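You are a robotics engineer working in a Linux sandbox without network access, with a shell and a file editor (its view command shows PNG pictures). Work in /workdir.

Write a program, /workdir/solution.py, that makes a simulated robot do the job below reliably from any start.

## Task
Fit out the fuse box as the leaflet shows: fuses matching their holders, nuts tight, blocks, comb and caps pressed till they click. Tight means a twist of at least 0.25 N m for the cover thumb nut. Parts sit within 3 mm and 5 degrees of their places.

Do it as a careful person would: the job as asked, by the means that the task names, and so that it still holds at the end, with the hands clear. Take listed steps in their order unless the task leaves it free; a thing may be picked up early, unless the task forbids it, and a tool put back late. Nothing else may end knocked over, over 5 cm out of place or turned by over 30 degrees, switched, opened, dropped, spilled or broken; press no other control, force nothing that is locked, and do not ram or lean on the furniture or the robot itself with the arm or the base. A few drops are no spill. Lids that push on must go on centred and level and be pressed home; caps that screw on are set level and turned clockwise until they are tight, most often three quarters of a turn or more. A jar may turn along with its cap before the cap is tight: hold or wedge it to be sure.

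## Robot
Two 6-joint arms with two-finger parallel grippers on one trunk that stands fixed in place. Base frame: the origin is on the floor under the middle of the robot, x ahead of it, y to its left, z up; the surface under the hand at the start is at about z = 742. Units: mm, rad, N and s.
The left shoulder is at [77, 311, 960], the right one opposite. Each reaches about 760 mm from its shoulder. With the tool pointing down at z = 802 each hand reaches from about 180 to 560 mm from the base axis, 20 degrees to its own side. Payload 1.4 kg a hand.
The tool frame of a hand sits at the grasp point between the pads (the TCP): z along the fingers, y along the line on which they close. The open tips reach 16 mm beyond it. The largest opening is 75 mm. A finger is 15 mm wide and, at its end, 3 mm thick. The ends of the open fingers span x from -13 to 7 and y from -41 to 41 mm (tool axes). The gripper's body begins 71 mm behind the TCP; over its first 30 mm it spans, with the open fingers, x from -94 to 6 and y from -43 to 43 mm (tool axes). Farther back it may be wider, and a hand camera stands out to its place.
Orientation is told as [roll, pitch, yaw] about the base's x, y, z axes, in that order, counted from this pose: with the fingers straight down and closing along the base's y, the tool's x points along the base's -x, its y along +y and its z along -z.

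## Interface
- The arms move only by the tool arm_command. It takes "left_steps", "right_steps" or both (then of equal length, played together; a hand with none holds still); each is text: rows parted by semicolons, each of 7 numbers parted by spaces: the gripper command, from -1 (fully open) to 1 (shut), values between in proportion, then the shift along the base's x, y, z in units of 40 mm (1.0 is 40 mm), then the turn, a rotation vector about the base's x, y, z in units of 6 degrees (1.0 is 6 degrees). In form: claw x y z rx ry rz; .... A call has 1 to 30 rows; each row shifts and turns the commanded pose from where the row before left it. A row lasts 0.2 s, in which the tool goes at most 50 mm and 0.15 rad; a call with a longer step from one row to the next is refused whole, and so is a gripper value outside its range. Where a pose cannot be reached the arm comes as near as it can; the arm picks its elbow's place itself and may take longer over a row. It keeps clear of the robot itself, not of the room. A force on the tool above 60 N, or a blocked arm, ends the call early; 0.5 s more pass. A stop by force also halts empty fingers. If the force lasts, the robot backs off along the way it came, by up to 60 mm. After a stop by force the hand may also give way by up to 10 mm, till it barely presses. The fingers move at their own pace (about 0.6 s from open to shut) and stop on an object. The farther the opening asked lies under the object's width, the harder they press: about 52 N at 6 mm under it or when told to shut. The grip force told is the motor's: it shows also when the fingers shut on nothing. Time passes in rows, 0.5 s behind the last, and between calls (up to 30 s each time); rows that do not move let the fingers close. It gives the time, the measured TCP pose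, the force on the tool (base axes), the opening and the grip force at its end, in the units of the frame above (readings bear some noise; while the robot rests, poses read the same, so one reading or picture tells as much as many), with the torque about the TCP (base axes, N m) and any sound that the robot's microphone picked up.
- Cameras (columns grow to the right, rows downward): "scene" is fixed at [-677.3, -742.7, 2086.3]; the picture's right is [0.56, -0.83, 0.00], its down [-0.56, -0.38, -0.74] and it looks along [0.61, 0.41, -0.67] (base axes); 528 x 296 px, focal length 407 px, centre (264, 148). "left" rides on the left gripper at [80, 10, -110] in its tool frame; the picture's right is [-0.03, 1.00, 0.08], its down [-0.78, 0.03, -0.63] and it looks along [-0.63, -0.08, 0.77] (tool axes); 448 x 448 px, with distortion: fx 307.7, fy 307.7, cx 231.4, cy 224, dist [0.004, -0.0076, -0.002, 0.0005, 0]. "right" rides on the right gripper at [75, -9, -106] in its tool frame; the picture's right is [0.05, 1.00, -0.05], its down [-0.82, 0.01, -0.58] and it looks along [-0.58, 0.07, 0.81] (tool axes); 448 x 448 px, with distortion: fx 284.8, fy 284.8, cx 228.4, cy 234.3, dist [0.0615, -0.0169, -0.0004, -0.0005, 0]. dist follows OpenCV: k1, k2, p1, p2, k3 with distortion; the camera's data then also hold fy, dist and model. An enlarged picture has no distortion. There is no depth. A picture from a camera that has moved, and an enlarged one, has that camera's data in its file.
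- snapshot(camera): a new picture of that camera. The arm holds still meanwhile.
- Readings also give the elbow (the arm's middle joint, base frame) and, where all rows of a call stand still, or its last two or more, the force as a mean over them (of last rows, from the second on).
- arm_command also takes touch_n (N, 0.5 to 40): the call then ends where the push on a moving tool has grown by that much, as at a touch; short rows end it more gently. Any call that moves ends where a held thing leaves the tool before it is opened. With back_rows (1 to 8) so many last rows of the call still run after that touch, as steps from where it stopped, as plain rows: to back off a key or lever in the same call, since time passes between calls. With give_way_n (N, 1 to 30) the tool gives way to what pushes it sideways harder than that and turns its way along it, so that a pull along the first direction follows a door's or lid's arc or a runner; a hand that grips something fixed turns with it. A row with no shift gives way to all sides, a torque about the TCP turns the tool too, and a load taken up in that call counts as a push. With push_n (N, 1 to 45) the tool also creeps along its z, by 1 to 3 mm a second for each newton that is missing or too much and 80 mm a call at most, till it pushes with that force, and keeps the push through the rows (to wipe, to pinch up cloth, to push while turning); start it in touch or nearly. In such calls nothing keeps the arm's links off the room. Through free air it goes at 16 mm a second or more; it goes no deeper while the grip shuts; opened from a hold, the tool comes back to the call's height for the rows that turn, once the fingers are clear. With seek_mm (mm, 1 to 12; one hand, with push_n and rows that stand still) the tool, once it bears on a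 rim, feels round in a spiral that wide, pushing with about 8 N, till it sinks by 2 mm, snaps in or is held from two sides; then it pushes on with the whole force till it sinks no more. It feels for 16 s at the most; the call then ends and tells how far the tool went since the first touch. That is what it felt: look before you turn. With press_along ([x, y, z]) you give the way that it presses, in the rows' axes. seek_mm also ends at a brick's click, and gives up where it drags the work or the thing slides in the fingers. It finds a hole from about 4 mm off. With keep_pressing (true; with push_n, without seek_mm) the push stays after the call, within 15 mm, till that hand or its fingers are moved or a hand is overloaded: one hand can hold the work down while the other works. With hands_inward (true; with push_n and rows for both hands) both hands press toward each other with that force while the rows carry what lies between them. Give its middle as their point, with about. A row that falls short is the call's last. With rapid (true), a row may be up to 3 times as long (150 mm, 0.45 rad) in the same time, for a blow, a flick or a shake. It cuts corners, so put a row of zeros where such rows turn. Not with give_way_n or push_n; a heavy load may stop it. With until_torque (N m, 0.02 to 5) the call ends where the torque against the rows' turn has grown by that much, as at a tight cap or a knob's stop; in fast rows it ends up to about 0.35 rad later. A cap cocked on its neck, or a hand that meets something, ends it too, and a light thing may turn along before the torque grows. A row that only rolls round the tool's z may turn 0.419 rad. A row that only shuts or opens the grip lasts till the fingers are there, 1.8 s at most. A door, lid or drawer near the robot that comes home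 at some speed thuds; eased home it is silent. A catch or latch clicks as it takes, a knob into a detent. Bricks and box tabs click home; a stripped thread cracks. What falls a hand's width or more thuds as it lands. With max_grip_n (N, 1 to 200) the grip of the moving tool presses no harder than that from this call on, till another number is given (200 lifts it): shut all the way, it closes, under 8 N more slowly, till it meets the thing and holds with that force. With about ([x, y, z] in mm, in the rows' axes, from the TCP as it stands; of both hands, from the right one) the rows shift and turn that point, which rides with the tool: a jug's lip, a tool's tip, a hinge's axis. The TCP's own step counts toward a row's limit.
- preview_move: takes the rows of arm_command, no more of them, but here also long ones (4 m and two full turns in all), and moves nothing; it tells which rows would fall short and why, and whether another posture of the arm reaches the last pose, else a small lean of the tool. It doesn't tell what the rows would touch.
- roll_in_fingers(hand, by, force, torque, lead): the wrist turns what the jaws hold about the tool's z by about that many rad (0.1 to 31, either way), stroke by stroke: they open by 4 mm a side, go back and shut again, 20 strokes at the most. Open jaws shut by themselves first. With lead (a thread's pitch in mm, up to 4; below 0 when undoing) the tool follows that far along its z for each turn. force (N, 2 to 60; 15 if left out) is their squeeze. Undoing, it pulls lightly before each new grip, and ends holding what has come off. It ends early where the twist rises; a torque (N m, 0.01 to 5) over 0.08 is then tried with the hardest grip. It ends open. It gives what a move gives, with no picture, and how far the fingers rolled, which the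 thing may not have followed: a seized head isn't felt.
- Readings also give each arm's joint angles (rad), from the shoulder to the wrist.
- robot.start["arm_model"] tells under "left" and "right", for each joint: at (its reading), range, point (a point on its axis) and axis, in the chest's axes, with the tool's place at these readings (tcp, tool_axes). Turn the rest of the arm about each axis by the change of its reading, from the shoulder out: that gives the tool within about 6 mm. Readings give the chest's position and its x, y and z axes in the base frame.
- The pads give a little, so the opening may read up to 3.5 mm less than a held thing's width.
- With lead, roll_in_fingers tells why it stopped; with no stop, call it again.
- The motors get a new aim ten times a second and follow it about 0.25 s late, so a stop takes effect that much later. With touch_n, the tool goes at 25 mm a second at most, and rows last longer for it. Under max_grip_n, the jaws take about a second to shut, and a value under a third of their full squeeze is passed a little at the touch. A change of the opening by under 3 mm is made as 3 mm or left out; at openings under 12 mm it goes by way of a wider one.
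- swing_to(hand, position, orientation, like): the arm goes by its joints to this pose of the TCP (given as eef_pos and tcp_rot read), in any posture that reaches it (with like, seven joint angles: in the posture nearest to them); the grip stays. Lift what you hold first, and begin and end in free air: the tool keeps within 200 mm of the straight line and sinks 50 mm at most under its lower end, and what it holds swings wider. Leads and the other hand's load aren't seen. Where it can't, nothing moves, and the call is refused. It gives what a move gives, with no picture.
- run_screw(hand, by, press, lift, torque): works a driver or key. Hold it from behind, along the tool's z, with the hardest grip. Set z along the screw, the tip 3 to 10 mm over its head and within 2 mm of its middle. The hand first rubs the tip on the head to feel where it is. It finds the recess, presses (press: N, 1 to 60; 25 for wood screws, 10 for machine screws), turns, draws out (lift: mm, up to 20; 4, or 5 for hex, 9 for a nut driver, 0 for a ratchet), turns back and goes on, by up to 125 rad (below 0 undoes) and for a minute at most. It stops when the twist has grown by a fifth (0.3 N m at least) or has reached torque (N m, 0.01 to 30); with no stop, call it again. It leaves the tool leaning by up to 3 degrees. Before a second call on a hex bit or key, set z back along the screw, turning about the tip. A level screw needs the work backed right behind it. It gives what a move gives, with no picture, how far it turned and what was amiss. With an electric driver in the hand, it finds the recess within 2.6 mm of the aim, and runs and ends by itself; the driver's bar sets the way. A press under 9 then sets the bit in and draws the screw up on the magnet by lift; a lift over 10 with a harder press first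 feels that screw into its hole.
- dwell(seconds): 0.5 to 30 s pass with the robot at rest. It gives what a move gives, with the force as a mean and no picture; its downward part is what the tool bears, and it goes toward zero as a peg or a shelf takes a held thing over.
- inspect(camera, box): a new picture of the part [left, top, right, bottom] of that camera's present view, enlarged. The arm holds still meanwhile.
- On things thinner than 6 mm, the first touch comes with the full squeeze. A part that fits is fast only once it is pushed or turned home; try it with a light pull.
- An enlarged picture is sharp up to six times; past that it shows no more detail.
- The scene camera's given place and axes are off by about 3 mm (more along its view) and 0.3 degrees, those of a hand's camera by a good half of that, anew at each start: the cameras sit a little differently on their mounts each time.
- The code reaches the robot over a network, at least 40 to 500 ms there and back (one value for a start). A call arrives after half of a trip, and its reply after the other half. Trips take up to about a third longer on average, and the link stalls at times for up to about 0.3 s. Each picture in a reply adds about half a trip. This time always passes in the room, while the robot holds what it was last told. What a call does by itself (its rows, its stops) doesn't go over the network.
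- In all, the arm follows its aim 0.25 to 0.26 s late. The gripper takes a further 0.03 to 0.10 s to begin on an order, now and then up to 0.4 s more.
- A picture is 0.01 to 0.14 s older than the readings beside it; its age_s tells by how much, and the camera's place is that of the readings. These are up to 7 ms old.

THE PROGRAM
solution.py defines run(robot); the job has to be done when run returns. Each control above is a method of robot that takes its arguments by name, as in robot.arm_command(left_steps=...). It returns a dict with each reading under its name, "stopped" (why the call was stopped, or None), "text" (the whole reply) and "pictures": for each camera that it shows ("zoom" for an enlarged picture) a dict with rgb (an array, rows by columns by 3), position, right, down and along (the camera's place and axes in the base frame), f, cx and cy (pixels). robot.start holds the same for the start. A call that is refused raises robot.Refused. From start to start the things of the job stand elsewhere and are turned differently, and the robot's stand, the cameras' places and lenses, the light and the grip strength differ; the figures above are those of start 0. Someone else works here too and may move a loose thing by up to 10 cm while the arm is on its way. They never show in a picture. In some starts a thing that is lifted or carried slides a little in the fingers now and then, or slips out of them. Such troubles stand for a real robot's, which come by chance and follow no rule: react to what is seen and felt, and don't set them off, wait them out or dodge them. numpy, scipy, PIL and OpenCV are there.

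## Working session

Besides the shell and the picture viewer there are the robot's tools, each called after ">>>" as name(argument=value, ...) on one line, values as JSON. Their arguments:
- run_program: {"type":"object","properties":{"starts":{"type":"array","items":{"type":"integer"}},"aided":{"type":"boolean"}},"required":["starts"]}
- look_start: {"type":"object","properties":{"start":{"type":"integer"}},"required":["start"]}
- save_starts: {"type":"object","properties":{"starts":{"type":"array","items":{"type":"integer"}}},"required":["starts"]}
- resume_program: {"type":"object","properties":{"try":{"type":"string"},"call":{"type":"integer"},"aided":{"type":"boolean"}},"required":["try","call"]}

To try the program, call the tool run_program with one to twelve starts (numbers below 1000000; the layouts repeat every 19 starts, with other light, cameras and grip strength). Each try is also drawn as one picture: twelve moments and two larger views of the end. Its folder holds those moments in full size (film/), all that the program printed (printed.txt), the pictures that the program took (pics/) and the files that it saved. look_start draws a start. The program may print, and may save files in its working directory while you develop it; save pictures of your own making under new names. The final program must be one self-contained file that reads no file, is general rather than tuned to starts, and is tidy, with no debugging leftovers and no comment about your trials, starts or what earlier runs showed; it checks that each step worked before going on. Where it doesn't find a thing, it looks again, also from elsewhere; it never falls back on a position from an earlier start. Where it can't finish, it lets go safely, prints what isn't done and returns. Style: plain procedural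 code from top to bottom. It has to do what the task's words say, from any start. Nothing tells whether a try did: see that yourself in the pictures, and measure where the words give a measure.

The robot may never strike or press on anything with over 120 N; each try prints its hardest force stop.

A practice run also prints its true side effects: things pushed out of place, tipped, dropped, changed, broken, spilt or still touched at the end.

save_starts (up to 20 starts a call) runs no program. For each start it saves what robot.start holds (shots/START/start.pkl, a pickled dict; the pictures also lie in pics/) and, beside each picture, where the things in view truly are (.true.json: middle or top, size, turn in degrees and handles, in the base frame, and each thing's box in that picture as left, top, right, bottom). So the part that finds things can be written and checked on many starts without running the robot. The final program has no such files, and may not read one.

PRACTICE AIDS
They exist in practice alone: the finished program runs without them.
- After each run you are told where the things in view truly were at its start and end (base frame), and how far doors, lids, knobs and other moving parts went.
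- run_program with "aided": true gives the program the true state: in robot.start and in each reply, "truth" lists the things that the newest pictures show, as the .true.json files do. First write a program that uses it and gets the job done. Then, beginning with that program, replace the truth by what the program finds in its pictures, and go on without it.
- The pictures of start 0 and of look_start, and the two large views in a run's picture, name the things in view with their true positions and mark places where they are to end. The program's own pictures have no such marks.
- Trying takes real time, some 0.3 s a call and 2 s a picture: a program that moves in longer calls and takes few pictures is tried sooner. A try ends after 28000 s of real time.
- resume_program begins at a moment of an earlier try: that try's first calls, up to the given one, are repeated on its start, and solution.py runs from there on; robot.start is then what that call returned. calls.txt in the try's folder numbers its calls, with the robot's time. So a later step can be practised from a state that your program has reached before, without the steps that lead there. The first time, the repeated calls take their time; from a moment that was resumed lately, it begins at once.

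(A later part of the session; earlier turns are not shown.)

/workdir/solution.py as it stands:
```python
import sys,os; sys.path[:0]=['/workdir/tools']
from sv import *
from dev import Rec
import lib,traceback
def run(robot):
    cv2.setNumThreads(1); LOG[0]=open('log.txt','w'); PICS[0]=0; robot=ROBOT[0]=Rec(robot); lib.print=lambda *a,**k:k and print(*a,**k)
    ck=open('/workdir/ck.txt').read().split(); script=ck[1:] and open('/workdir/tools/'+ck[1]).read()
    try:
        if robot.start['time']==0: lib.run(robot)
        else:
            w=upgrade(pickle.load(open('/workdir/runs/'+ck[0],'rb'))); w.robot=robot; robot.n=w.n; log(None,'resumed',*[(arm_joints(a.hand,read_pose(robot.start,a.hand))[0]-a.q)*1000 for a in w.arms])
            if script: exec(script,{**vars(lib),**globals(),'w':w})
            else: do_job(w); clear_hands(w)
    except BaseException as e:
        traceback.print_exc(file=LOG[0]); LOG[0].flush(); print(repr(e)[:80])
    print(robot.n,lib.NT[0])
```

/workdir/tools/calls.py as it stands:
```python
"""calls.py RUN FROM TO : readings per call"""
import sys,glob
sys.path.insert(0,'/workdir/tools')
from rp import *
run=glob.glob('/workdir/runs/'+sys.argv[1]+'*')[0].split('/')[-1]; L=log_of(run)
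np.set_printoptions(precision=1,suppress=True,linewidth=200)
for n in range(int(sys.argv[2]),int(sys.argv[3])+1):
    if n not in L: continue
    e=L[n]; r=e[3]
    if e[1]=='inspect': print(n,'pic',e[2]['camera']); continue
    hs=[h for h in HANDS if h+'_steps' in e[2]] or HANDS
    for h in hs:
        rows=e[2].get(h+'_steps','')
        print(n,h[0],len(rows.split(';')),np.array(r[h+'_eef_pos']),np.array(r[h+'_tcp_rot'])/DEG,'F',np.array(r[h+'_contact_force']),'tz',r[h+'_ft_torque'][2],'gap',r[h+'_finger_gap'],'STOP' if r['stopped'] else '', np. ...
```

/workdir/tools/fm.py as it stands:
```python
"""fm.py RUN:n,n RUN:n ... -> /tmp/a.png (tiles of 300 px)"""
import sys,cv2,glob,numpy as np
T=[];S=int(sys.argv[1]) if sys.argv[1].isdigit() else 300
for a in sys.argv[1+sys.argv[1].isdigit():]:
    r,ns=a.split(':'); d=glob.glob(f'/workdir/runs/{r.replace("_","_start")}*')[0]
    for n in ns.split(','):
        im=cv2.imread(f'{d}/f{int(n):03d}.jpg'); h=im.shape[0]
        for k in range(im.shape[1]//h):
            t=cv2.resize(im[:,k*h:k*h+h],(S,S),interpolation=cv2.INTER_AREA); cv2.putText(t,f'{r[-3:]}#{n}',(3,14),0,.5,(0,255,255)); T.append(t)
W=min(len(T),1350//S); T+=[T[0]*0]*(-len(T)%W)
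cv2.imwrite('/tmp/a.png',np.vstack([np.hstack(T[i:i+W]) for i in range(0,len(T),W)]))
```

>>> run_program(starts=[437,438,431,440,442,446], aided=true)

```text
start 437: the program ran to its end; ended at 2583 s after 1727 calls; force stops 0; side effects: fuse rack was pushed out of place; picture: runs/056_start437/film.png
truly, at the start (base frame, mm): blue cartridge fuse middle [261.0, 94.0, 761.0], turned -180.0 degrees; red cartridge fuse middle [489.0, 199.0, 761.0], turned 162.0 degrees; green cartridge fuse middle [432.0, 102.0, 761.0], turned 7.0 degrees; yellow cartridge fuse middle [516.0, 254.0, 761.0], turned -91.0 degrees; fuse box cover middle [516.0, -317.0, 765.0], turned -105.0 degrees; blue fuse holder middle [341.0, 170.0, 753.0], turned -3.0 degrees; fuse cap middle [419.0, -169.0, 753.0], turned 125.0 degrees; red fuse holder middle [413.0, 289.0, 753.0], turned -28.0 degrees; green fuse holder middle [613.0, 391.0, 753.0], turned 39.0 degrees; fuse cap middle [338.0, -144.0, 753.0], turned -1.0 degrees; yellow fuse holder middle [397.0, 25.0, 753.0], turned -1.0 degrees; fuse cap middle [324.0, -280.0, 753.0], turned 19.0 degrees; isolator block middle [494.0, 139.0, 774.0], turned -99.0 degrees; busbar comb middle [713.0, 249.0, 747.0], turned 68.0 degrees; cover thumb nut middle [395.0, -278.0, 749.0], turned -25.0 degrees; fuse rack middle [635.0, 212.0, 752.0], turned -91.0 degrees
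truly, at the end (base frame, mm): blue cartridge fuse middle [543.0, -32.0, 817.0], turned 8.0 degrees; red cartridge fuse middle [542.0, -55.0, 817.0], turned 108.0 degrees; green cartridge fuse middle [540.0, -77.0, 817.0], turned -72.0 degrees; yellow cartridge fuse middle [538.0, -101.0, 818.0], turned 11.0 degrees; fuse box cover middle [542.0, -48.0, 811.0], turned -93.0 degrees; blue fuse holder middle [542.0, -33.0, 795.0], turned -93.0 degrees; fuse cap middle [540.0, -78.0, 834.0], turned -28.0 degrees; red fuse holder middle [542.0, -55.0, 795.0], turned -93.0 degrees; fuse cap middle [539.0, -101.0, 834.0], turned -96.0 degrees; green fuse holder middle [540.0, -78.0, 795.0], turned -93.0 degrees; fuse cap middle [542.0, -33.0, 834.0], turned -40.0 degrees; yellow fuse holder middle [539.0, -101.0, 795.0], turned -93.0 degrees; fuse cap middle [542.0, -55.0, 834.0], turned -42.0 degrees; isolator block middle [545.0, -3.0, 800.0], turned -93.0 degrees; busbar comb middle [580.0, -54.0, 802.0], turned -93.0 degrees; cover thumb nut middle [547.0, 39.0, 828.0], turned -15.0 degrees
1727 0

start 438: the program ran to its end; ended at 2429 s after 1764 calls; force stops 0; side effects: none; picture: runs/056_start438/film.png
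truly, at the start (base frame, mm): blue cartridge fuse middle [575.0, 506.0, 754.0], turned 88.0 degrees; red cartridge fuse middle [351.0, 164.0, 754.0], turned 94.0 degrees; green cartridge fuse middle [373.0, 309.0, 754.0], turned 36.0 degrees; yellow cartridge fuse middle [528.0, 420.0, 754.0], turned -110.0 degrees; fuse box cover middle [543.0, -195.0, 758.0], turned -77.0 degrees; blue fuse holder middle [459.0, 473.0, 745.0], turned -92.0 degrees; fuse cap middle [457.0, -249.0, 745.0], turned 135.0 degrees; red fuse holder middle [436.0, 368.0, 745.0], turned 96.0 degrees; fuse cap middle [382.0, 184.0, 745.0], turned 81.0 degrees; green fuse holder middle [268.0, 365.0, 745.0], turned 174.0 degrees; yellow fuse holder middle [614.0, 569.0, 745.0], turned -79.0 degrees; fuse cap middle [379.0, -44.0, 745.0], turned -69.0 degrees; isolator block middle [488.0, 275.0, 767.0], turned -108.0 degrees; busbar comb middle [731.0, 316.0, 739.0], turned 59.0 degrees; cover thumb nut middle [363.0, -251.0, 741.0], turned -57.0 degrees; cover thumb nut middle [666.0, 212.0, 741.0], turned -95.0 degrees
truly, at the end (base frame, mm): blue cartridge fuse middle [531.0, 97.0, 812.0], turned 62.0 degrees; red cartridge fuse middle [532.0, 74.0, 812.0], turned -61.0 degrees; green cartridge fuse middle [533.0, 51.0, 812.0], turned -45.0 degrees; yellow cartridge fuse middle [535.0, 27.0, 812.0], turned 28.0 degrees; fuse box cover middle [533.0, 80.0, 806.0], turned -87.0 degrees; blue fuse holder middle [532.0, 97.0, 789.0], turned -87.0 degrees; fuse cap middle [534.0, 50.0, 829.0], turned 130.0 degrees; red fuse holder middle [533.0, 74.0, 789.0], turned -87.0 degrees; fuse cap middle [533.0, 74.0, 829.0], turned -75.0 degrees; green fuse holder middle [534.0, 50.0,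 789.0], turned -87.0 degrees; fuse cap middle [536.0, 27.0, 829.0], turned 17.0 degrees; yellow fuse holder middle [536.0, 27.0, 789.0], turned -87.0 degrees; fuse cap middle [532.0, 97.0, 829.0], turned 121.0 degrees; isolator block middle [531.0, 129.0, 794.0], turned -88.0 degrees; busbar comb middle [572.0, 79.0, 797.0], turned -87.0 degrees; cover thumb nut middle [537.0, -10.0, 823.0], turned -141.0 degrees
1764 1

start 431: the program ran to its end; ended at 2411 s after 1517 calls; force stops 0; side effects: none; picture: runs/056_start431/film.png
truly, at the start (base frame, mm): blue cartridge fuse middle [503.0, 304.0, 763.0], turned 79.0 degrees; red cartridge fuse middle [377.0, 275.0, 763.0], turned 75.0 degrees; green cartridge fuse middle [328.0, 349.0, 763.0], turned -23.0 degrees; yellow cartridge fuse middle [362.0, 176.0, 763.0], turned -34.0 degrees; fuse box cover middle [637.0, -204.0, 766.0], turned -75.0 degrees; blue fuse holder middle [613.0, 550.0, 755.0], turned -141.0 degrees; fuse cap middle [465.0, -183.0, 754.0], turned 9.0 degrees; red fuse holder middle [415.0, 505.0, 755.0], turned -177.0 degrees; fuse cap middle [446.0, -298.0, 754.0], turned -152.0 degrees; green fuse holder middle [309.0, 118.0, 755.0], turned 10.0 degrees; fuse cap middle [433.0, -391.0, 754.0], turned -142.0 degrees; yellow fuse holder middle [403.0, 360.0, 771.0], turned -101.0 degrees; fuse cap middle [548.0, -342.0, 754.0], turned 6.0 degrees; isolator block middle [483.0, 234.0, 775.0], turned -90.0 degrees; busbar comb middle [757.0, 339.0, 749.0], turned 47.0 degrees; cover thumb nut middle [374.0, 8.0, 751.0], turned 156.0 degrees
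truly, at the end (base frame, mm): red cartridge fuse middle [511.0, 60.0, 816.0], turned -111.0 degrees; green cartridge fuse middle [511.0, 39.0, 816.0], turned -168.0 degrees; yellow cartridge fuse middle [513.0, 18.0, 816.0], turned 90.0 degrees; fuse box cover middle [512.0, 68.0, 810.0], turned -88.0 degrees; blue fuse holder middle [510.0, 82.0, 795.0], turned -88.0 degrees; fuse cap middle [511.0, 82.0, 832.0], turned 97.0 degrees; red fuse holder middle [512.0, 61.0, 795.0], turned -88.0 degrees; fuse cap middle [512.0, 61.0, 832.0], turned -126.0 degrees; green fuse holder middle [512.0, 39.0, 795.0], turned -88.0 degrees; fuse cap middle [513.0, 18.0, 832.0], turned 82.0 degrees; yellow fuse holder middle [513.0, 18.0, 794.0], turned -88.0 degrees; fuse cap middle [512.0, 39.0, 832.0], turned 106.0 degrees; isolator block middle [510.0, 110.0, 799.0], turned -88.0 degrees; busbar comb middle [547.0, 65.0, 802.0], turned -88.0 degrees; cover thumb nut middle [514.0, -15.0, 826.0], turned 146.0 degrees; cover thumb nut middle [508.0, 150.0, 826.0], turned -140.0 degrees
1517 0

start 440: the program ran to its end; ended at 2778 s after 1775 calls; force stops 0; side effects: none; picture: runs/056_start440/film.png
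truly, at the start (base frame, mm): blue cartridge fuse middle [473.0, 571.0, 755.0], turned -37.0 degrees; red cartridge fuse middle [744.0, 141.0, 755.0], turned 169.0 degrees; green cartridge fuse middle [426.0, 454.0, 755.0], turned 8.0 degrees; yellow cartridge fuse middle [412.0, 397.0, 755.0], turned -107.0 degrees; fuse box cover middle [609.0, -160.0, 759.0], turned -84.0 degrees; blue fuse holder middle [340.0, 527.0, 747.0], turned -3.0 degrees; fuse cap middle [717.0, -72.0, 746.0], turned -124.0 degrees; red fuse holder middle [420.0, 306.0, 747.0], turned 2.0 degrees; fuse cap middle [741.0, -273.0, 746.0], turned -118.0 degrees; green fuse holder middle [436.0, 81.0, 747.0], turned 138.0 degrees; yellow fuse holder middle [670.0, 605.0, 747.0], turned -149.0 degrees; fuse cap middle [439.0, -301.0, 746.0], turned 118.0 degrees; isolator block middle [520.0, 297.0, 768.0], turned -98.0 degrees; busbar comb middle [506.0, 408.0, 741.0], turned 143.0 degrees; cover thumb nut middle [586.0, -303.0, 743.0], turned -44.0 degrees; cover thumb nut middle [479.0, -46.0, 743.0], turned -47.0 degrees
truly, at the end (base frame, mm): blue cartridge fuse middle [587.0, 141.0, 811.0], turned -94.0 degrees; green cartridge fuse middle [592.0, 97.0, 811.0], turned -70.0 degrees; yellow cartridge fuse middle [593.0, 74.0, 811.0], turned 129.0 degrees; fuse box cover middle [589.0, 127.0, 805.0], turned -85.0 degrees; blue fuse holder middle [588.0, 141.0, 789.0], turned -85.0 degrees; fuse cap middle [592.0, 96.0, 827.0], turned 176.0 degrees; red fuse holder middle [590.0, 119.0, 788.0], turned -85.0 degrees; fuse cap middle [590.0, 119.0, 827.0], turned -28.0 degrees; green fuse holder middle [592.0, 96.0, 788.0], turned -85.0 degrees; fuse cap middle [588.0, 141.0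, 828.0], turned 86.0 degrees; yellow fuse holder middle [594.0, 74.0, 788.0], turned -85.0 degrees; fuse cap middle [594.0, 74.0, 827.0], turned 143.0 degrees; isolator block middle [586.0, 171.0, 793.0], turned -85.0 degrees; busbar comb middle [628.0, 126.0, 796.0], turned -85.0 degrees; cover thumb nut middle [597.0, 39.0, 821.0], turned 87.0 degrees; cover thumb nut middle [582.0, 213.0, 821.0], turned -61.0 degrees
1775 0

start 442: the program ran to its end; ended at 3245 s after 2109 calls; force stops 0; side effects: none; picture: runs/056_start442/film.png
truly, at the start (base frame, mm): blue cartridge fuse middle [733.0, 16.0, 757.0], turned -9.0 degrees; red cartridge fuse middle [492.0, 129.0, 757.0], turned -172.0 degrees; green cartridge fuse middle [456.0, 78.0, 757.0], turned -96.0 degrees; yellow cartridge fuse middle [394.0, 99.0, 757.0], turned 77.0 degrees; fuse box cover middle [668.0, -246.0, 761.0], turned -89.0 degrees; blue fuse holder middle [413.0, -8.0, 749.0], turned 0.0 degrees; fuse cap middle [393.0, -211.0, 749.0], turned -148.0 degrees; red fuse holder middle [552.0, 259.0, 765.0], turned -40.0 degrees; fuse cap middle [579.0, -382.0, 749.0], turned 7.0 degrees; green fuse holder middle [575.0, 362.0, 749.0], turned 9.0 degrees; fuse cap middle [527.0, -289.0, 749.0], turned 71.0 degrees; yellow fuse holder middle [382.0, 236.0, 749.0], turned 22.0 degrees; fuse cap middle [416.0, -132.0, 749.0], turned 152.0 degrees; isolator block middle [441.0, 401.0, 756.0], turned 136.0 degrees; busbar comb middle [785.0, 381.0, 744.0], turned 86.0 degrees; cover thumb nut middle [714.0, -407.0, 745.0], turned -53.0 degrees
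truly, at the end (base frame, mm): blue cartridge fuse middle [596.0, 40.0, 811.0], turned -105.0 degrees; red cartridge fuse middle [595.0, 19.0, 811.0], turned 170.0 degrees; green cartridge fuse middle [594.0, -4.0, 811.0], turned -104.0 degrees; yellow cartridge fuse middle [594.0, -25.0, 811.0], turned -139.0 degrees; fuse box cover middle [596.0, 26.0, 805.0], turned -91.0 degrees; blue fuse holder middle [596.0, 40.0, 789.0], turned -91.0 degrees; fuse cap middle [595.0, 18.0, 827.0], turned 42.0 degrees; red fuse holder middle [595.0, 18.0, 789.0], turned -91.0 degrees; fuse cap middle [595.0, -25.0, 827.0], turned 52.0 degrees; green fuse holder middle [595.0, -3.0, 789.0], turned -91.0 degrees; fuse cap middle [595.0, -3.0, 827.0], turned -78.0 degrees; yellow fuse holder middle [595.0, -25.0, 789.0], turned -91.0 degrees; fuse cap middle [596.0, 40.0, 827.0], turned 128.0 degrees; isolator block middle [597.0, 68.0, 794.0], turned -91.0 degrees; cover thumb nut middle [594.0, -59.0, 821.0], turned -76.0 degrees; cover thumb nut middle [598.0, 109.0, 821.0], turned -100.0 degrees
2109 1

start 446: the program ran to its end; ended at 735 s after 447 calls; force stops 0; side effects: none; picture: runs/056_start446/film.png
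truly, at the start (base frame, mm): blue cartridge fuse middle [446.0, 204.0, 757.0], turned -54.0 degrees; red cartridge fuse middle [718.0, 394.0, 757.0], turned -163.0 degrees; green cartridge fuse middle [465.0, 340.0, 757.0], turned -19.0 degrees; fuse box cover middle [597.0, -255.0, 761.0], turned -102.0 degrees; blue fuse holder middle [386.0, 376.0, 748.0], turned -2.0 degrees; red fuse holder middle [401.0, -8.0, 748.0], turned -14.0 degrees; fuse cap middle [580.0, -397.0, 748.0], turned 165.0 degrees; green fuse holder middle [484.0, 238.0, 748.0], turned 26.0 degrees; fuse cap middle [629.0, -475.0, 748.0], turned -167.0 degrees; yellow fuse holder middle [534.0, 549.0, 748.0], turned 73.0 degrees; fuse cap middle [529.0, -446.0, 748.0], turned -32.0 degrees; isolator block middle [370.0, 160.0, 756.0], turned 15.0 degrees; busbar comb middle [772.0, 296.0, 742.0], turned -37.0 degrees; cover thumb nut middle [740.0, -73.0, 744.0], turned 41.0 degrees
truly, at the end (base frame, mm): blue cartridge fuse middle [446.0, 204.0, 757.0], turned -54.0 degrees; red cartridge fuse middle [718.0, 394.0, 757.0], turned -163.0 degrees; green cartridge fuse middle [465.0, 340.0, 757.0], turned -19.0 degrees; fuse box cover middle [596.0, -256.0, 761.0], turned -102.0 degrees; blue fuse holder middle [386.0, 376.0, 748.0], turned -2.0 degrees; fuse cap middle [361.0, -380.0, 748.0], turned 122.0 degrees; red fuse holder middle [356.0, 529.0, 748.0], turned 146.0 degrees; fuse cap middle [580.0, -397.0, 748.0], turned 165.0 degrees; green fuse holder middle [484.0, 238.0, 748.0], turned 26.0 degrees; fuse cap middle [629.0, -475.0, 748.0], turned -167.0 degrees; yellow fuse holder middle [534.0, 549.0, 748.0], turned 73.0 degrees; fuse cap middle [529.0, -446.0, 748.0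], turned -32.0 degrees; isolator block middle [264.0, 398.0, 756.0], turned 175.0 degrees; busbar comb middle [773.0, 294.0, 742.0], turned -37.0 degrees; cover thumb nut middle [307.0, 280.0, 744.0], turned 94.0 degrees; cover thumb nut middle [386.0, -162.0, 744.0], turned 145.0 degrees
447 10
```

```bash
cd /workdir; cp final_053.py solution.py; for r in runs/056_*; do grep TROUBLE $r/log.txt | sed "s/^/${r: -3} /" | cut -c1-170; done; echo; grep -n "rack\|comb" runs/056_start446/log.txt | cut -c1-170 | head -40; echo; grep -n "rack\|comb\|DRAG" runs/056_start437/log.txt | cut -c1-170 | head -40
```

```text
438 396  TROUBLE stopped in row 8 (left hand): the held thing left the tool; the commanded pose is now the measured one @ fit_part deliver put_down come_over travel play 
442 654  TROUBLE stopped in row 30 (right hand): the held thing left the tool; the commanded pose is now the measured one @ fit_part deliver put_down come_over travel pla
446 375  TROUBLE the fingers closed to 0.0 mm, not on the comb @ make_room deliver pick_up close_on 
446 386  TROUBLE no hand reaches the comb @ make_room deliver free_up draw_nearer 
446 393  TROUBLE no hand reaches the comb @ make_room deliver free_up draw_nearer 
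446 400  TROUBLE no hand reaches the comb @ make_room deliver free_up draw_nearer 
446 407  TROUBLE no hand reaches the comb @ make_room deliver free_up draw_nearer 
446 414  TROUBLE no hand reaches the comb @ make_room deliver free_up draw_nearer 
446 421  TROUBLE no hand reaches the comb @ make_room deliver free_up draw_nearer 
446 428  TROUBLE no hand reaches the comb @ make_room deliver free_up draw_nearer 
446 435  TROUBLE no hand reaches the comb @ make_room deliver free_up draw_nearer 
446 442  TROUBLE no hand reaches the comb @ do_job persist make_room deliver free_up draw_nearer 

10:124 rack (1562, np.float64(0.81)) (1138, np.float64(0.61)) (705, np.float64(0.81)) (164, np.float64(0.66)) [646 297 748] 
18:139 comb examine .66 [769 296 744] [-0.2 3.0 -0.7] .37 flat #7
19:139 comb ends .53 .13 
102:356 comb LEG left 13.6 table 46.0 9 [774 293] 
103:361 comb examine .60 [774 293 742] [2.2 -1.7 0.5] .34 flat #39
104:370 comb again .50 .57 [-7.7 -6.2 -2.9] #40
105:375 comb closed .00 9 [-0.5 -0.5 -0.0 -5.8 4.2 -3.7] 
106:375  TROUBLE the fingers closed to 0.0 mm, not on the comb @ make_room deliver pick_up close_on 
108:386 comb LEG left inf table 56.0 27 [769 285] 
109:386  TROUBLE no hand reaches the comb @ make_room deliver free_up draw_nearer 
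111:393 comb LEG left inf table 56.0 27 [769 285] 
112:393  TROUBLE no hand reaches the comb @ make_room deliver free_up draw_nearer 
114:400 comb LEG left inf table 56.0 27 [769 285] 
115:400  TROUBLE no hand reaches the comb @ make_room deliver free_up draw_nearer 
117:407 comb LEG left inf table 56.0 27 [769 285] 
118:407  TROUBLE no hand reaches the comb @ make_room deliver free_up draw_nearer 
120:414 comb LEG left inf table 56.0 27 [769 285] 
121:414  TROUBLE no hand reaches the comb @ make_room deliver free_up draw_nearer 
123:421 comb LEG left inf table 56.0 27 [769 285] 
124:421  TROUBLE no hand reaches the comb @ make_room deliver free_up draw_nearer 
126:428 comb LEG left inf table 56.0 27 [769 285] 
127:428  TROUBLE no hand reaches the comb @ make_room deliver free_up draw_nearer 
129:435 comb LEG left inf table 56.0 27 [769 285] 
130:435  TROUBLE no hand reaches the comb @ make_room deliver free_up draw_nearer 
132:442 comb LEG left inf table 56.0 27 [769 285] 
133:442  TROUBLE no hand reaches the comb @ do_job persist make_room deliver free_up draw_nearer 

10:124 rack (1764, np.float64(0.77)) (759, np.float64(0.78)) (75, np.float64(0.61)) [633 210 754] 
19:141 comb examine .81 [710 247 750] [1.6 -0.6 -2.5] .67 flat #9
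20:141 comb ends .48 .15 
87:329 comb LEG left 9.1 table 46.0 8 [713 248] 
88:333 comb examine .77 [713 248 749] [2.0 2.4 -1.0] .44 flat #43
89:336 comb again .74 .80 [-0.7 -0.5 0.0] #44
90:341 comb closed 5.2 8 [-0.4 -0.0 -0.4 -0.5 -0.4 -0.8] 
91:343 comb in hand .75 [-24.6 -0.5 0.1 2.1 -6.2 1.1] #45
92:346 comb in hand .80 [-0.2 0.1 0.2 0.2 -0.1 -0.4] #46
93:354 comb examine .82 [330 489 749] [-0.7 1.0 -0.9] .62 flat #47
257:805 comb LEG left 5.3 hand 30.0 6.1 [329 490] 
258:809 comb examine .83 [329 490 749] [0.1 -1.6 -0.9] .61 flat #115
259:816 comb closed 5.2 6.1 [0.2 -0.0 0.1 0.3 -0.4 0.9] 
260:818 comb in hand .79 [0.5 0.8 0.0 -0.9 0.3 0.5] #116
261:820 comb in hand .71 [1.3 0.3 -0.6 0.2 0.1 0.4] #117
262:823 comb offered .64 [-1.2 -0.2 -1.1 -0.6 0.1 0.3] #118
263:828 comb closed 9.2 9.9 [-0.2 -0.0 0.1 0.1 -0.3 0.0] 
264:832 comb in hand .73 [-0.7 -1.1 0.6 1.4 -0.4 -1.5] #119
265:835 comb measure .80 [0.2 0.3 0.5 -0.1] .78 [0.3 1.3 -0.3 -0.4 0.2 -0.4] #120
266:841 comb measure .75 .76 [0.2 -1.1 -0.5 -0.5] [-0.1 -0.2 -0.6 -1.2] .57 [0.1 -0.9 -0.2 0.1 0.2 0.6] #121
267:841 comb off [0.0 -1.2 -0.5 2.6 0.6 18.7] (0, 1.3) T[2.4 0.4 18.6]1 
268:850 comb measure .74 .74 [-0.2 0.4 0.6 -0.3] [-0.2 0.6 0.0 -1.1] .59 [1.5 -0.2 -0.4 0.5 0.7 -0.2] #122
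269:850 comb off [1.6 -0.1 -0.2 -0.1 0.4 13.0] (4, 1.1) T[-0.6 -0.7 12.6]1 
270:852 comb peck [0.0 0.0 0.0] (2, 0.3) T[-1.7 -0.8 11.8]3 
273:855 comb lowered [-0.7 -0.9 8.2] [2.1 1.0 5.1] 
274:855 comb MISS T[-0.7 -0.7 8.8]3 
275:859 comb peck [-0.1 1.2 -0.0] (3, 0.4) T[-0.7 0.3 13.8]3 
279:864 comb lowered [0.3 -0.4 1.7] [0.6 0.9 3.4] 
282:869 comb DONE T[-0.7 0.3 -0.4]0 
```

View /workdir/runs/056_start437/film.png

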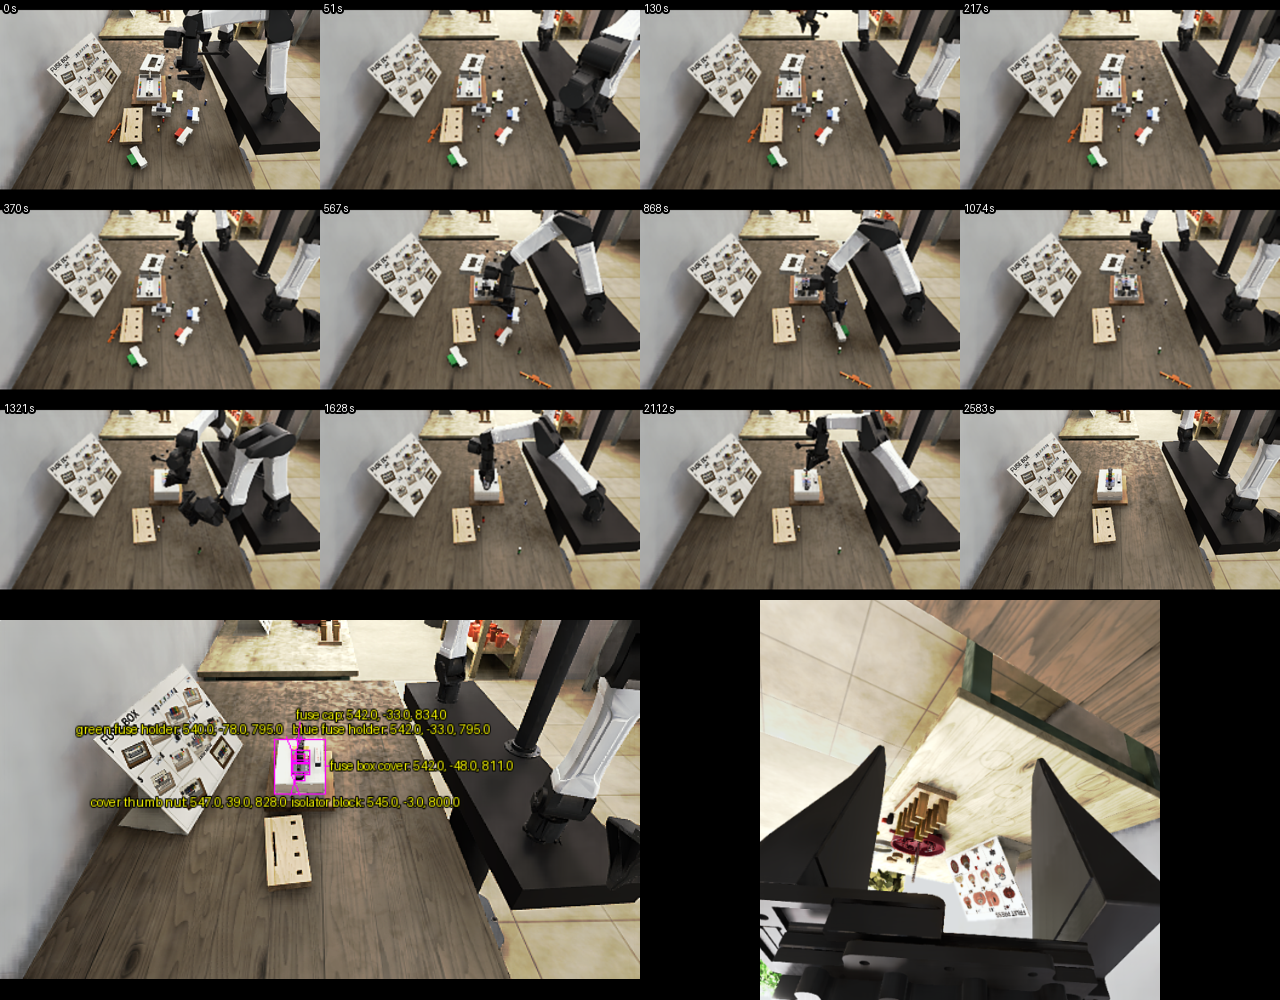

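View /workdir/runs/056_start446/film.png

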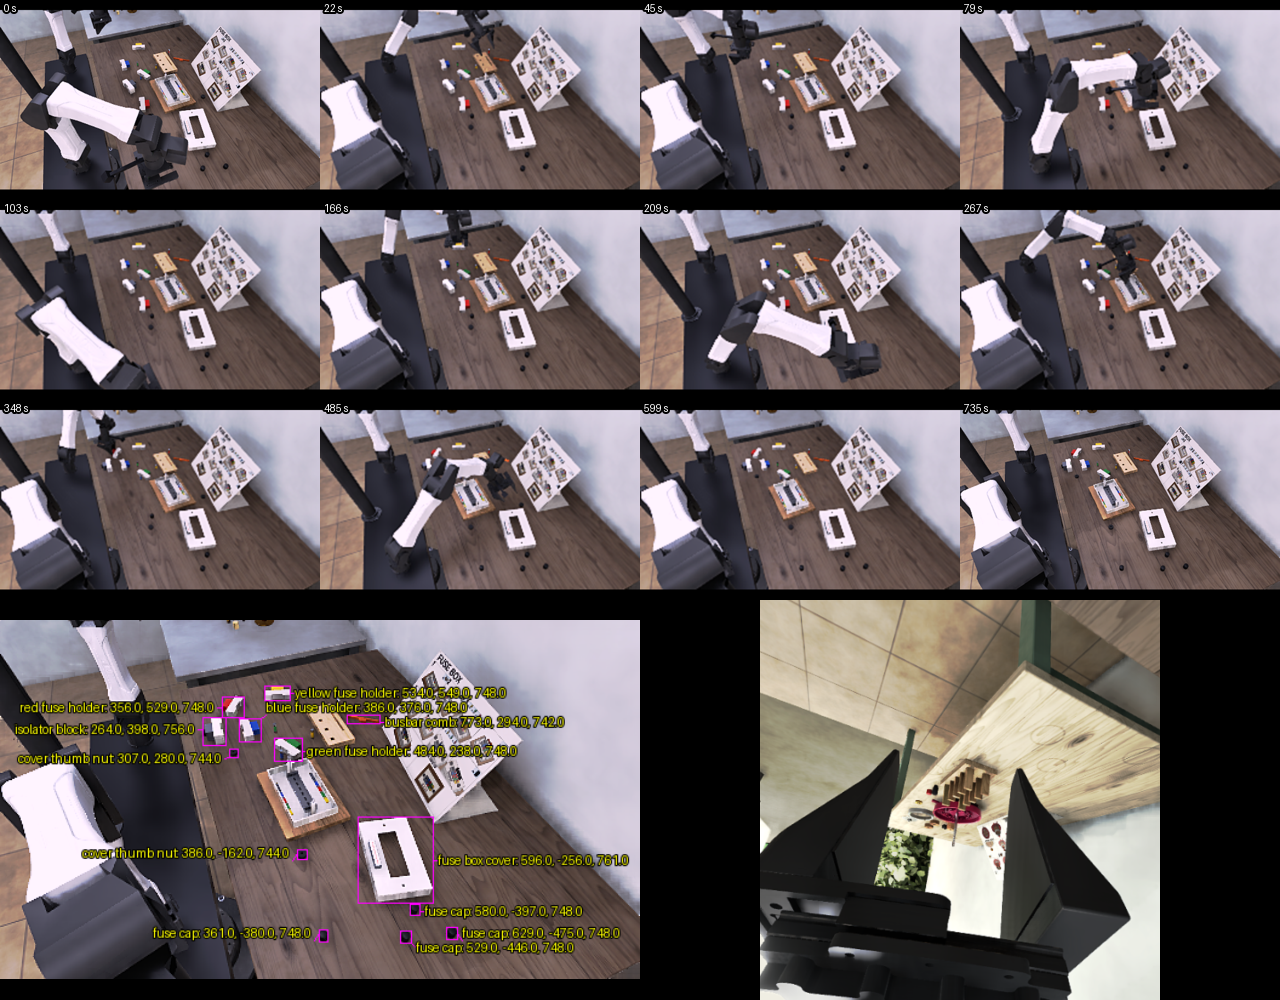

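```bash
cd /workdir; sed -n 60,112p runs/056_start437/log.txt | cut -c1-190; ls runs/056_start437 | head -8; ls runs/056_start437/pics | wc -l; python3 tools/calls.py 056_start437 329 347 | cut -c1-200; python3 tools/fm.py 330 056_437:43,44,45,46 056_446:39,40
```

```text
271 cap examine .92 [419 -169 755] [0.2 0.3 0.1] .79 flat #34
276 cap closed 18.3 19.3 [-0.2 0.1 0.1 1.0 1.1 0.9] 
278 cap in hand .98 [0.3 -0.4 -0.2 -0.4 -0.1 0.0] #35
280 cap in hand .98 [0.2 0.3 -0.2 -0.0 0.0 -0.2] #36
287 cap examine .93 [271 -340 755] [-0.8 -0.7 -0.2] .76 flat #37
287 gfuse LEG left .08 table .00 10.3 [432 101] 
291 gfuse examine .76 [432 101 763] [1.4 1.3 -0.2] .37 flat #38
295 gfuse closed 9.5 10.3 [0.5 0.2 0.0 1.3 -2.3 2.9] 
297 gfuse in hand .95 [0.2 -0.1 0.0 -0.3 0.1 0.6] #39
299 gfuse in hand .95 [-0.1 0.7 -0.0 -1.0 -0.1 1.6] #40
307 gfuse examine .81 [360 380 763] [0.3 -1.5 0.5] .46 flat #41
307 box SLIDE -97.1 75.0 ('right', array([ 0.17, -0.01, -0.98]), array([-0.98,  0.05, -0.17])) 
312  dragged [0.3 -0.9 -0.3] [-0.1 0.2 0.1] [1.4 0.3 1.0] 
313  dragged [-2.6 0.7 -1.1] [-1.9 0.2 0.3] [6.1 1.4 1.3] 
314  dragged [-4.3 0.6 -0.9] [-3.9 0.2 0.5] [6.2 2.3 1.4] 
315  dragged [-7.7 0.9 0.1] [-5.6 0.2 0.5] [9.6 2.6 1.7] 
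316  dragged [-15.3 1.1 1.8] [-6.5 0.1 0.1] [9.2 -0.4 2.3] 
317  dragged [-22.7 1.2 3.8] [-7.5 0.1 -0.6] [10.0 2.5 0.9] 
318  dragged [-34 2.1 5.4] [-7.5 0.1 -1.7] [11.4 1.1 4.1] 
319  dragged [-43 2.1 5.9] [-8.2 0.1 -2.9] [10.6 2.1 4.4] 
320  dragged [-51 2.1 5.5] [-9.0 0.2 -4.0] [8.3 -0.6 6.7] 
321  dragged [-59 2.9 6.2] [-9.8 0.3 -4.0] [12.9 1.7 5.8] 
322  dragged [-67 3.7 5.7] [-10.6 0.2 -4.0] [10.5 0.3 9.1] 
323  dragged [-80 3.6 5.3] [-10.3 0.3 -4.0] [7.0 -2.3 7.7] 
324  dragged [-93 4.5 5.2] [-10.1 0.3 -4.0] [11.7 1.9 6.0] 
325  dragged [-101 5.0 5.0] [-10.1 0.3 -4.0] [10.7 -0.3 8.5] 
329 box found .72 [-1.2 3.6 4.4 0.3] #42
329 comb LEG left 9.1 table 46.0 8 [713 248] 
333 comb examine .77 [713 248 749] [2.0 2.4 -1.0] .44 flat #43
336 comb again .74 .80 [-0.7 -0.5 0.0] #44
341 comb closed 5.2 8 [-0.4 -0.0 -0.4 -0.5 -0.4 -0.8] 
343 comb in hand .75 [-24.6 -0.5 0.1 2.1 -6.2 1.1] #45
346 comb in hand .80 [-0.2 0.1 0.2 0.2 -0.1 -0.4] #46
354 comb examine .82 [330 489 749] [-0.7 1.0 -0.9] .62 flat #47
354 isol LEG left .34 seat 10.0 45.2 [494 138] 
356 isol examine .88 [494 138 776] [-3.8 -1.9 -0.7] .82 flat #48
362 isol closed 45.1 45.2 [0.1 0.1 0.0 0.4 0.2 -0.0] 
364 isol in hand .81 [-0.2 -0.4 -0.2 1.0 0.1 -0.4] #49
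370 isol measure .72 [0.4 -3.0 -0.6 0.4] .71 [0.1 -0.1 0.1 0.2 0.1 -0.2] #50
376 isol measure .74 .75 [0.1 -0.3 0.5 0.8] [0.2 -1.2 -1.3 0.7] .62 [0.0 -0.9 0.0 -0.0 -0.2 0.7] #51
376 isol off [0.0 -0.8 -0.1 0.9 -1.5 26.5] (3, 1.7) T[-0.4 -1.8 26.3]0 
382 isol measure .76 .75 [-0.3 2.2 0.9 0.7] [0.0 -0.2 0.1 0.6] .65 [-0.0 -0.0 0.0 -0.0 0.0 0.0] #52
382 isol off [0.1 -0.0 0.1 -0.9 0.7 20.7] (2, 0.6) T[-1.6 1.2 20.3]0 
384 isol peck [0.0 0.0 0.0] (2, 0.6) T[-3.8 -1.0 20.7]0 
385  step [0.9 0.9 18.7] 17.2 
386  step [1.0 1.1 13.7] 12.9 
387  step [0.7 -0.6 8.4] 8.6 
388  step [0.3 -0.2 4.4] 4.3 
389  step [0.6 -0.1 1.7] .00 
389 isol lowered [0.6 -0.1 1.7] [3.0 -2.1 -0.4] 
391  press 10 [0.0 -0.6 -2.0] [0.6 -0.6 9.6] 45.1 
392  >> heard: snap 
392  press 18 [0.3 -1.3 -4.6] [0.3 0.5 15.1] 45.1 
calls.txt
ck1130.pkl
ck1312.pkl
ck1363.pkl
ck1403.pkl
ck1461.pkl
ck1523.pkl
ck1575.pkl
938
329 pic right
330 r 18 [ 174.5 -593.7 1087.1] [  0.3 -24.9 -69. ] F [ 0.7 -0.2  0. ] tz -0.03 gap 75.0  
331 l 22 [718.2 281.3 816. ] [-32.7 -40.8  72.1] F [-1.1  0.5  1.6] tz -0.05 gap 43.5  
332 l 1 [717.3 282.5 810.3] [-32.3 -40.7  72. ] F [-8.1  0.5  1.3] tz 0.03 gap 43.5  
333 pic left
334 l 2 [717.3 283.1 808.9] [-32.  -40.9  72. ] F [-2.4  0.3  0.7] tz -0.03 gap 15.0  
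335 l 5 [720.8 285.6 779.5] [-27.5 -39.7  69.2] F [ 2.8 -1.2 -0.3] tz 0.01 gap 15.0  
336 pic left
337 l 1 [719.8 284.7 775.6] [-27.1 -39.6  68.9] F [-2.5  0.5  0.2] tz 0.0 gap 15.0  
338 l 1 [720.3 284.9 775.2] [-27.3 -39.7  69.1] F [1.  0.1 1. ] tz 0.04 gap 15.0  
339 l 1 [719.6 284.2 772.3] [-27.  -39.6  68.9] F [-3.2  0.6  1.6] tz 0.0 gap 15.0  
340 l 5 [718.6 284.6 764.8] [-27.2 -39.7  68.8] F [ 1.9 -1.2  3. ] tz 0.01 gap 15.0  
341 l 2 [719.8 284.1 768.9] [-27.2 -39.6  69.3] F [-2.6  0.9  1.7] tz 0.05 gap 5.2  
342 l 5 [716.9 285.6 803.5] [-31.  -40.7  71.9] F [ 5.8 -0.6 -0.7] tz -0.02 gap 5.2  
343 pic left
344 l 25 [351.9 483.8 810.7] [  6.1 -42.8 -36.4] F [-0.1  0.3  1.2] tz 0.0 gap 5.2  
345 l 1 [351.1 481.3 807.8] [  5.6 -42.8 -36.2] F [-0.4 -0.6  0.5] tz 0.01 gap 5.2  
346 pic left
347 l 5 [350.9 482.1 778.2] [  1.6 -41.6 -33.3] F [-2.  -1.4  0.9] tz 0.0 gap 5.2  
```

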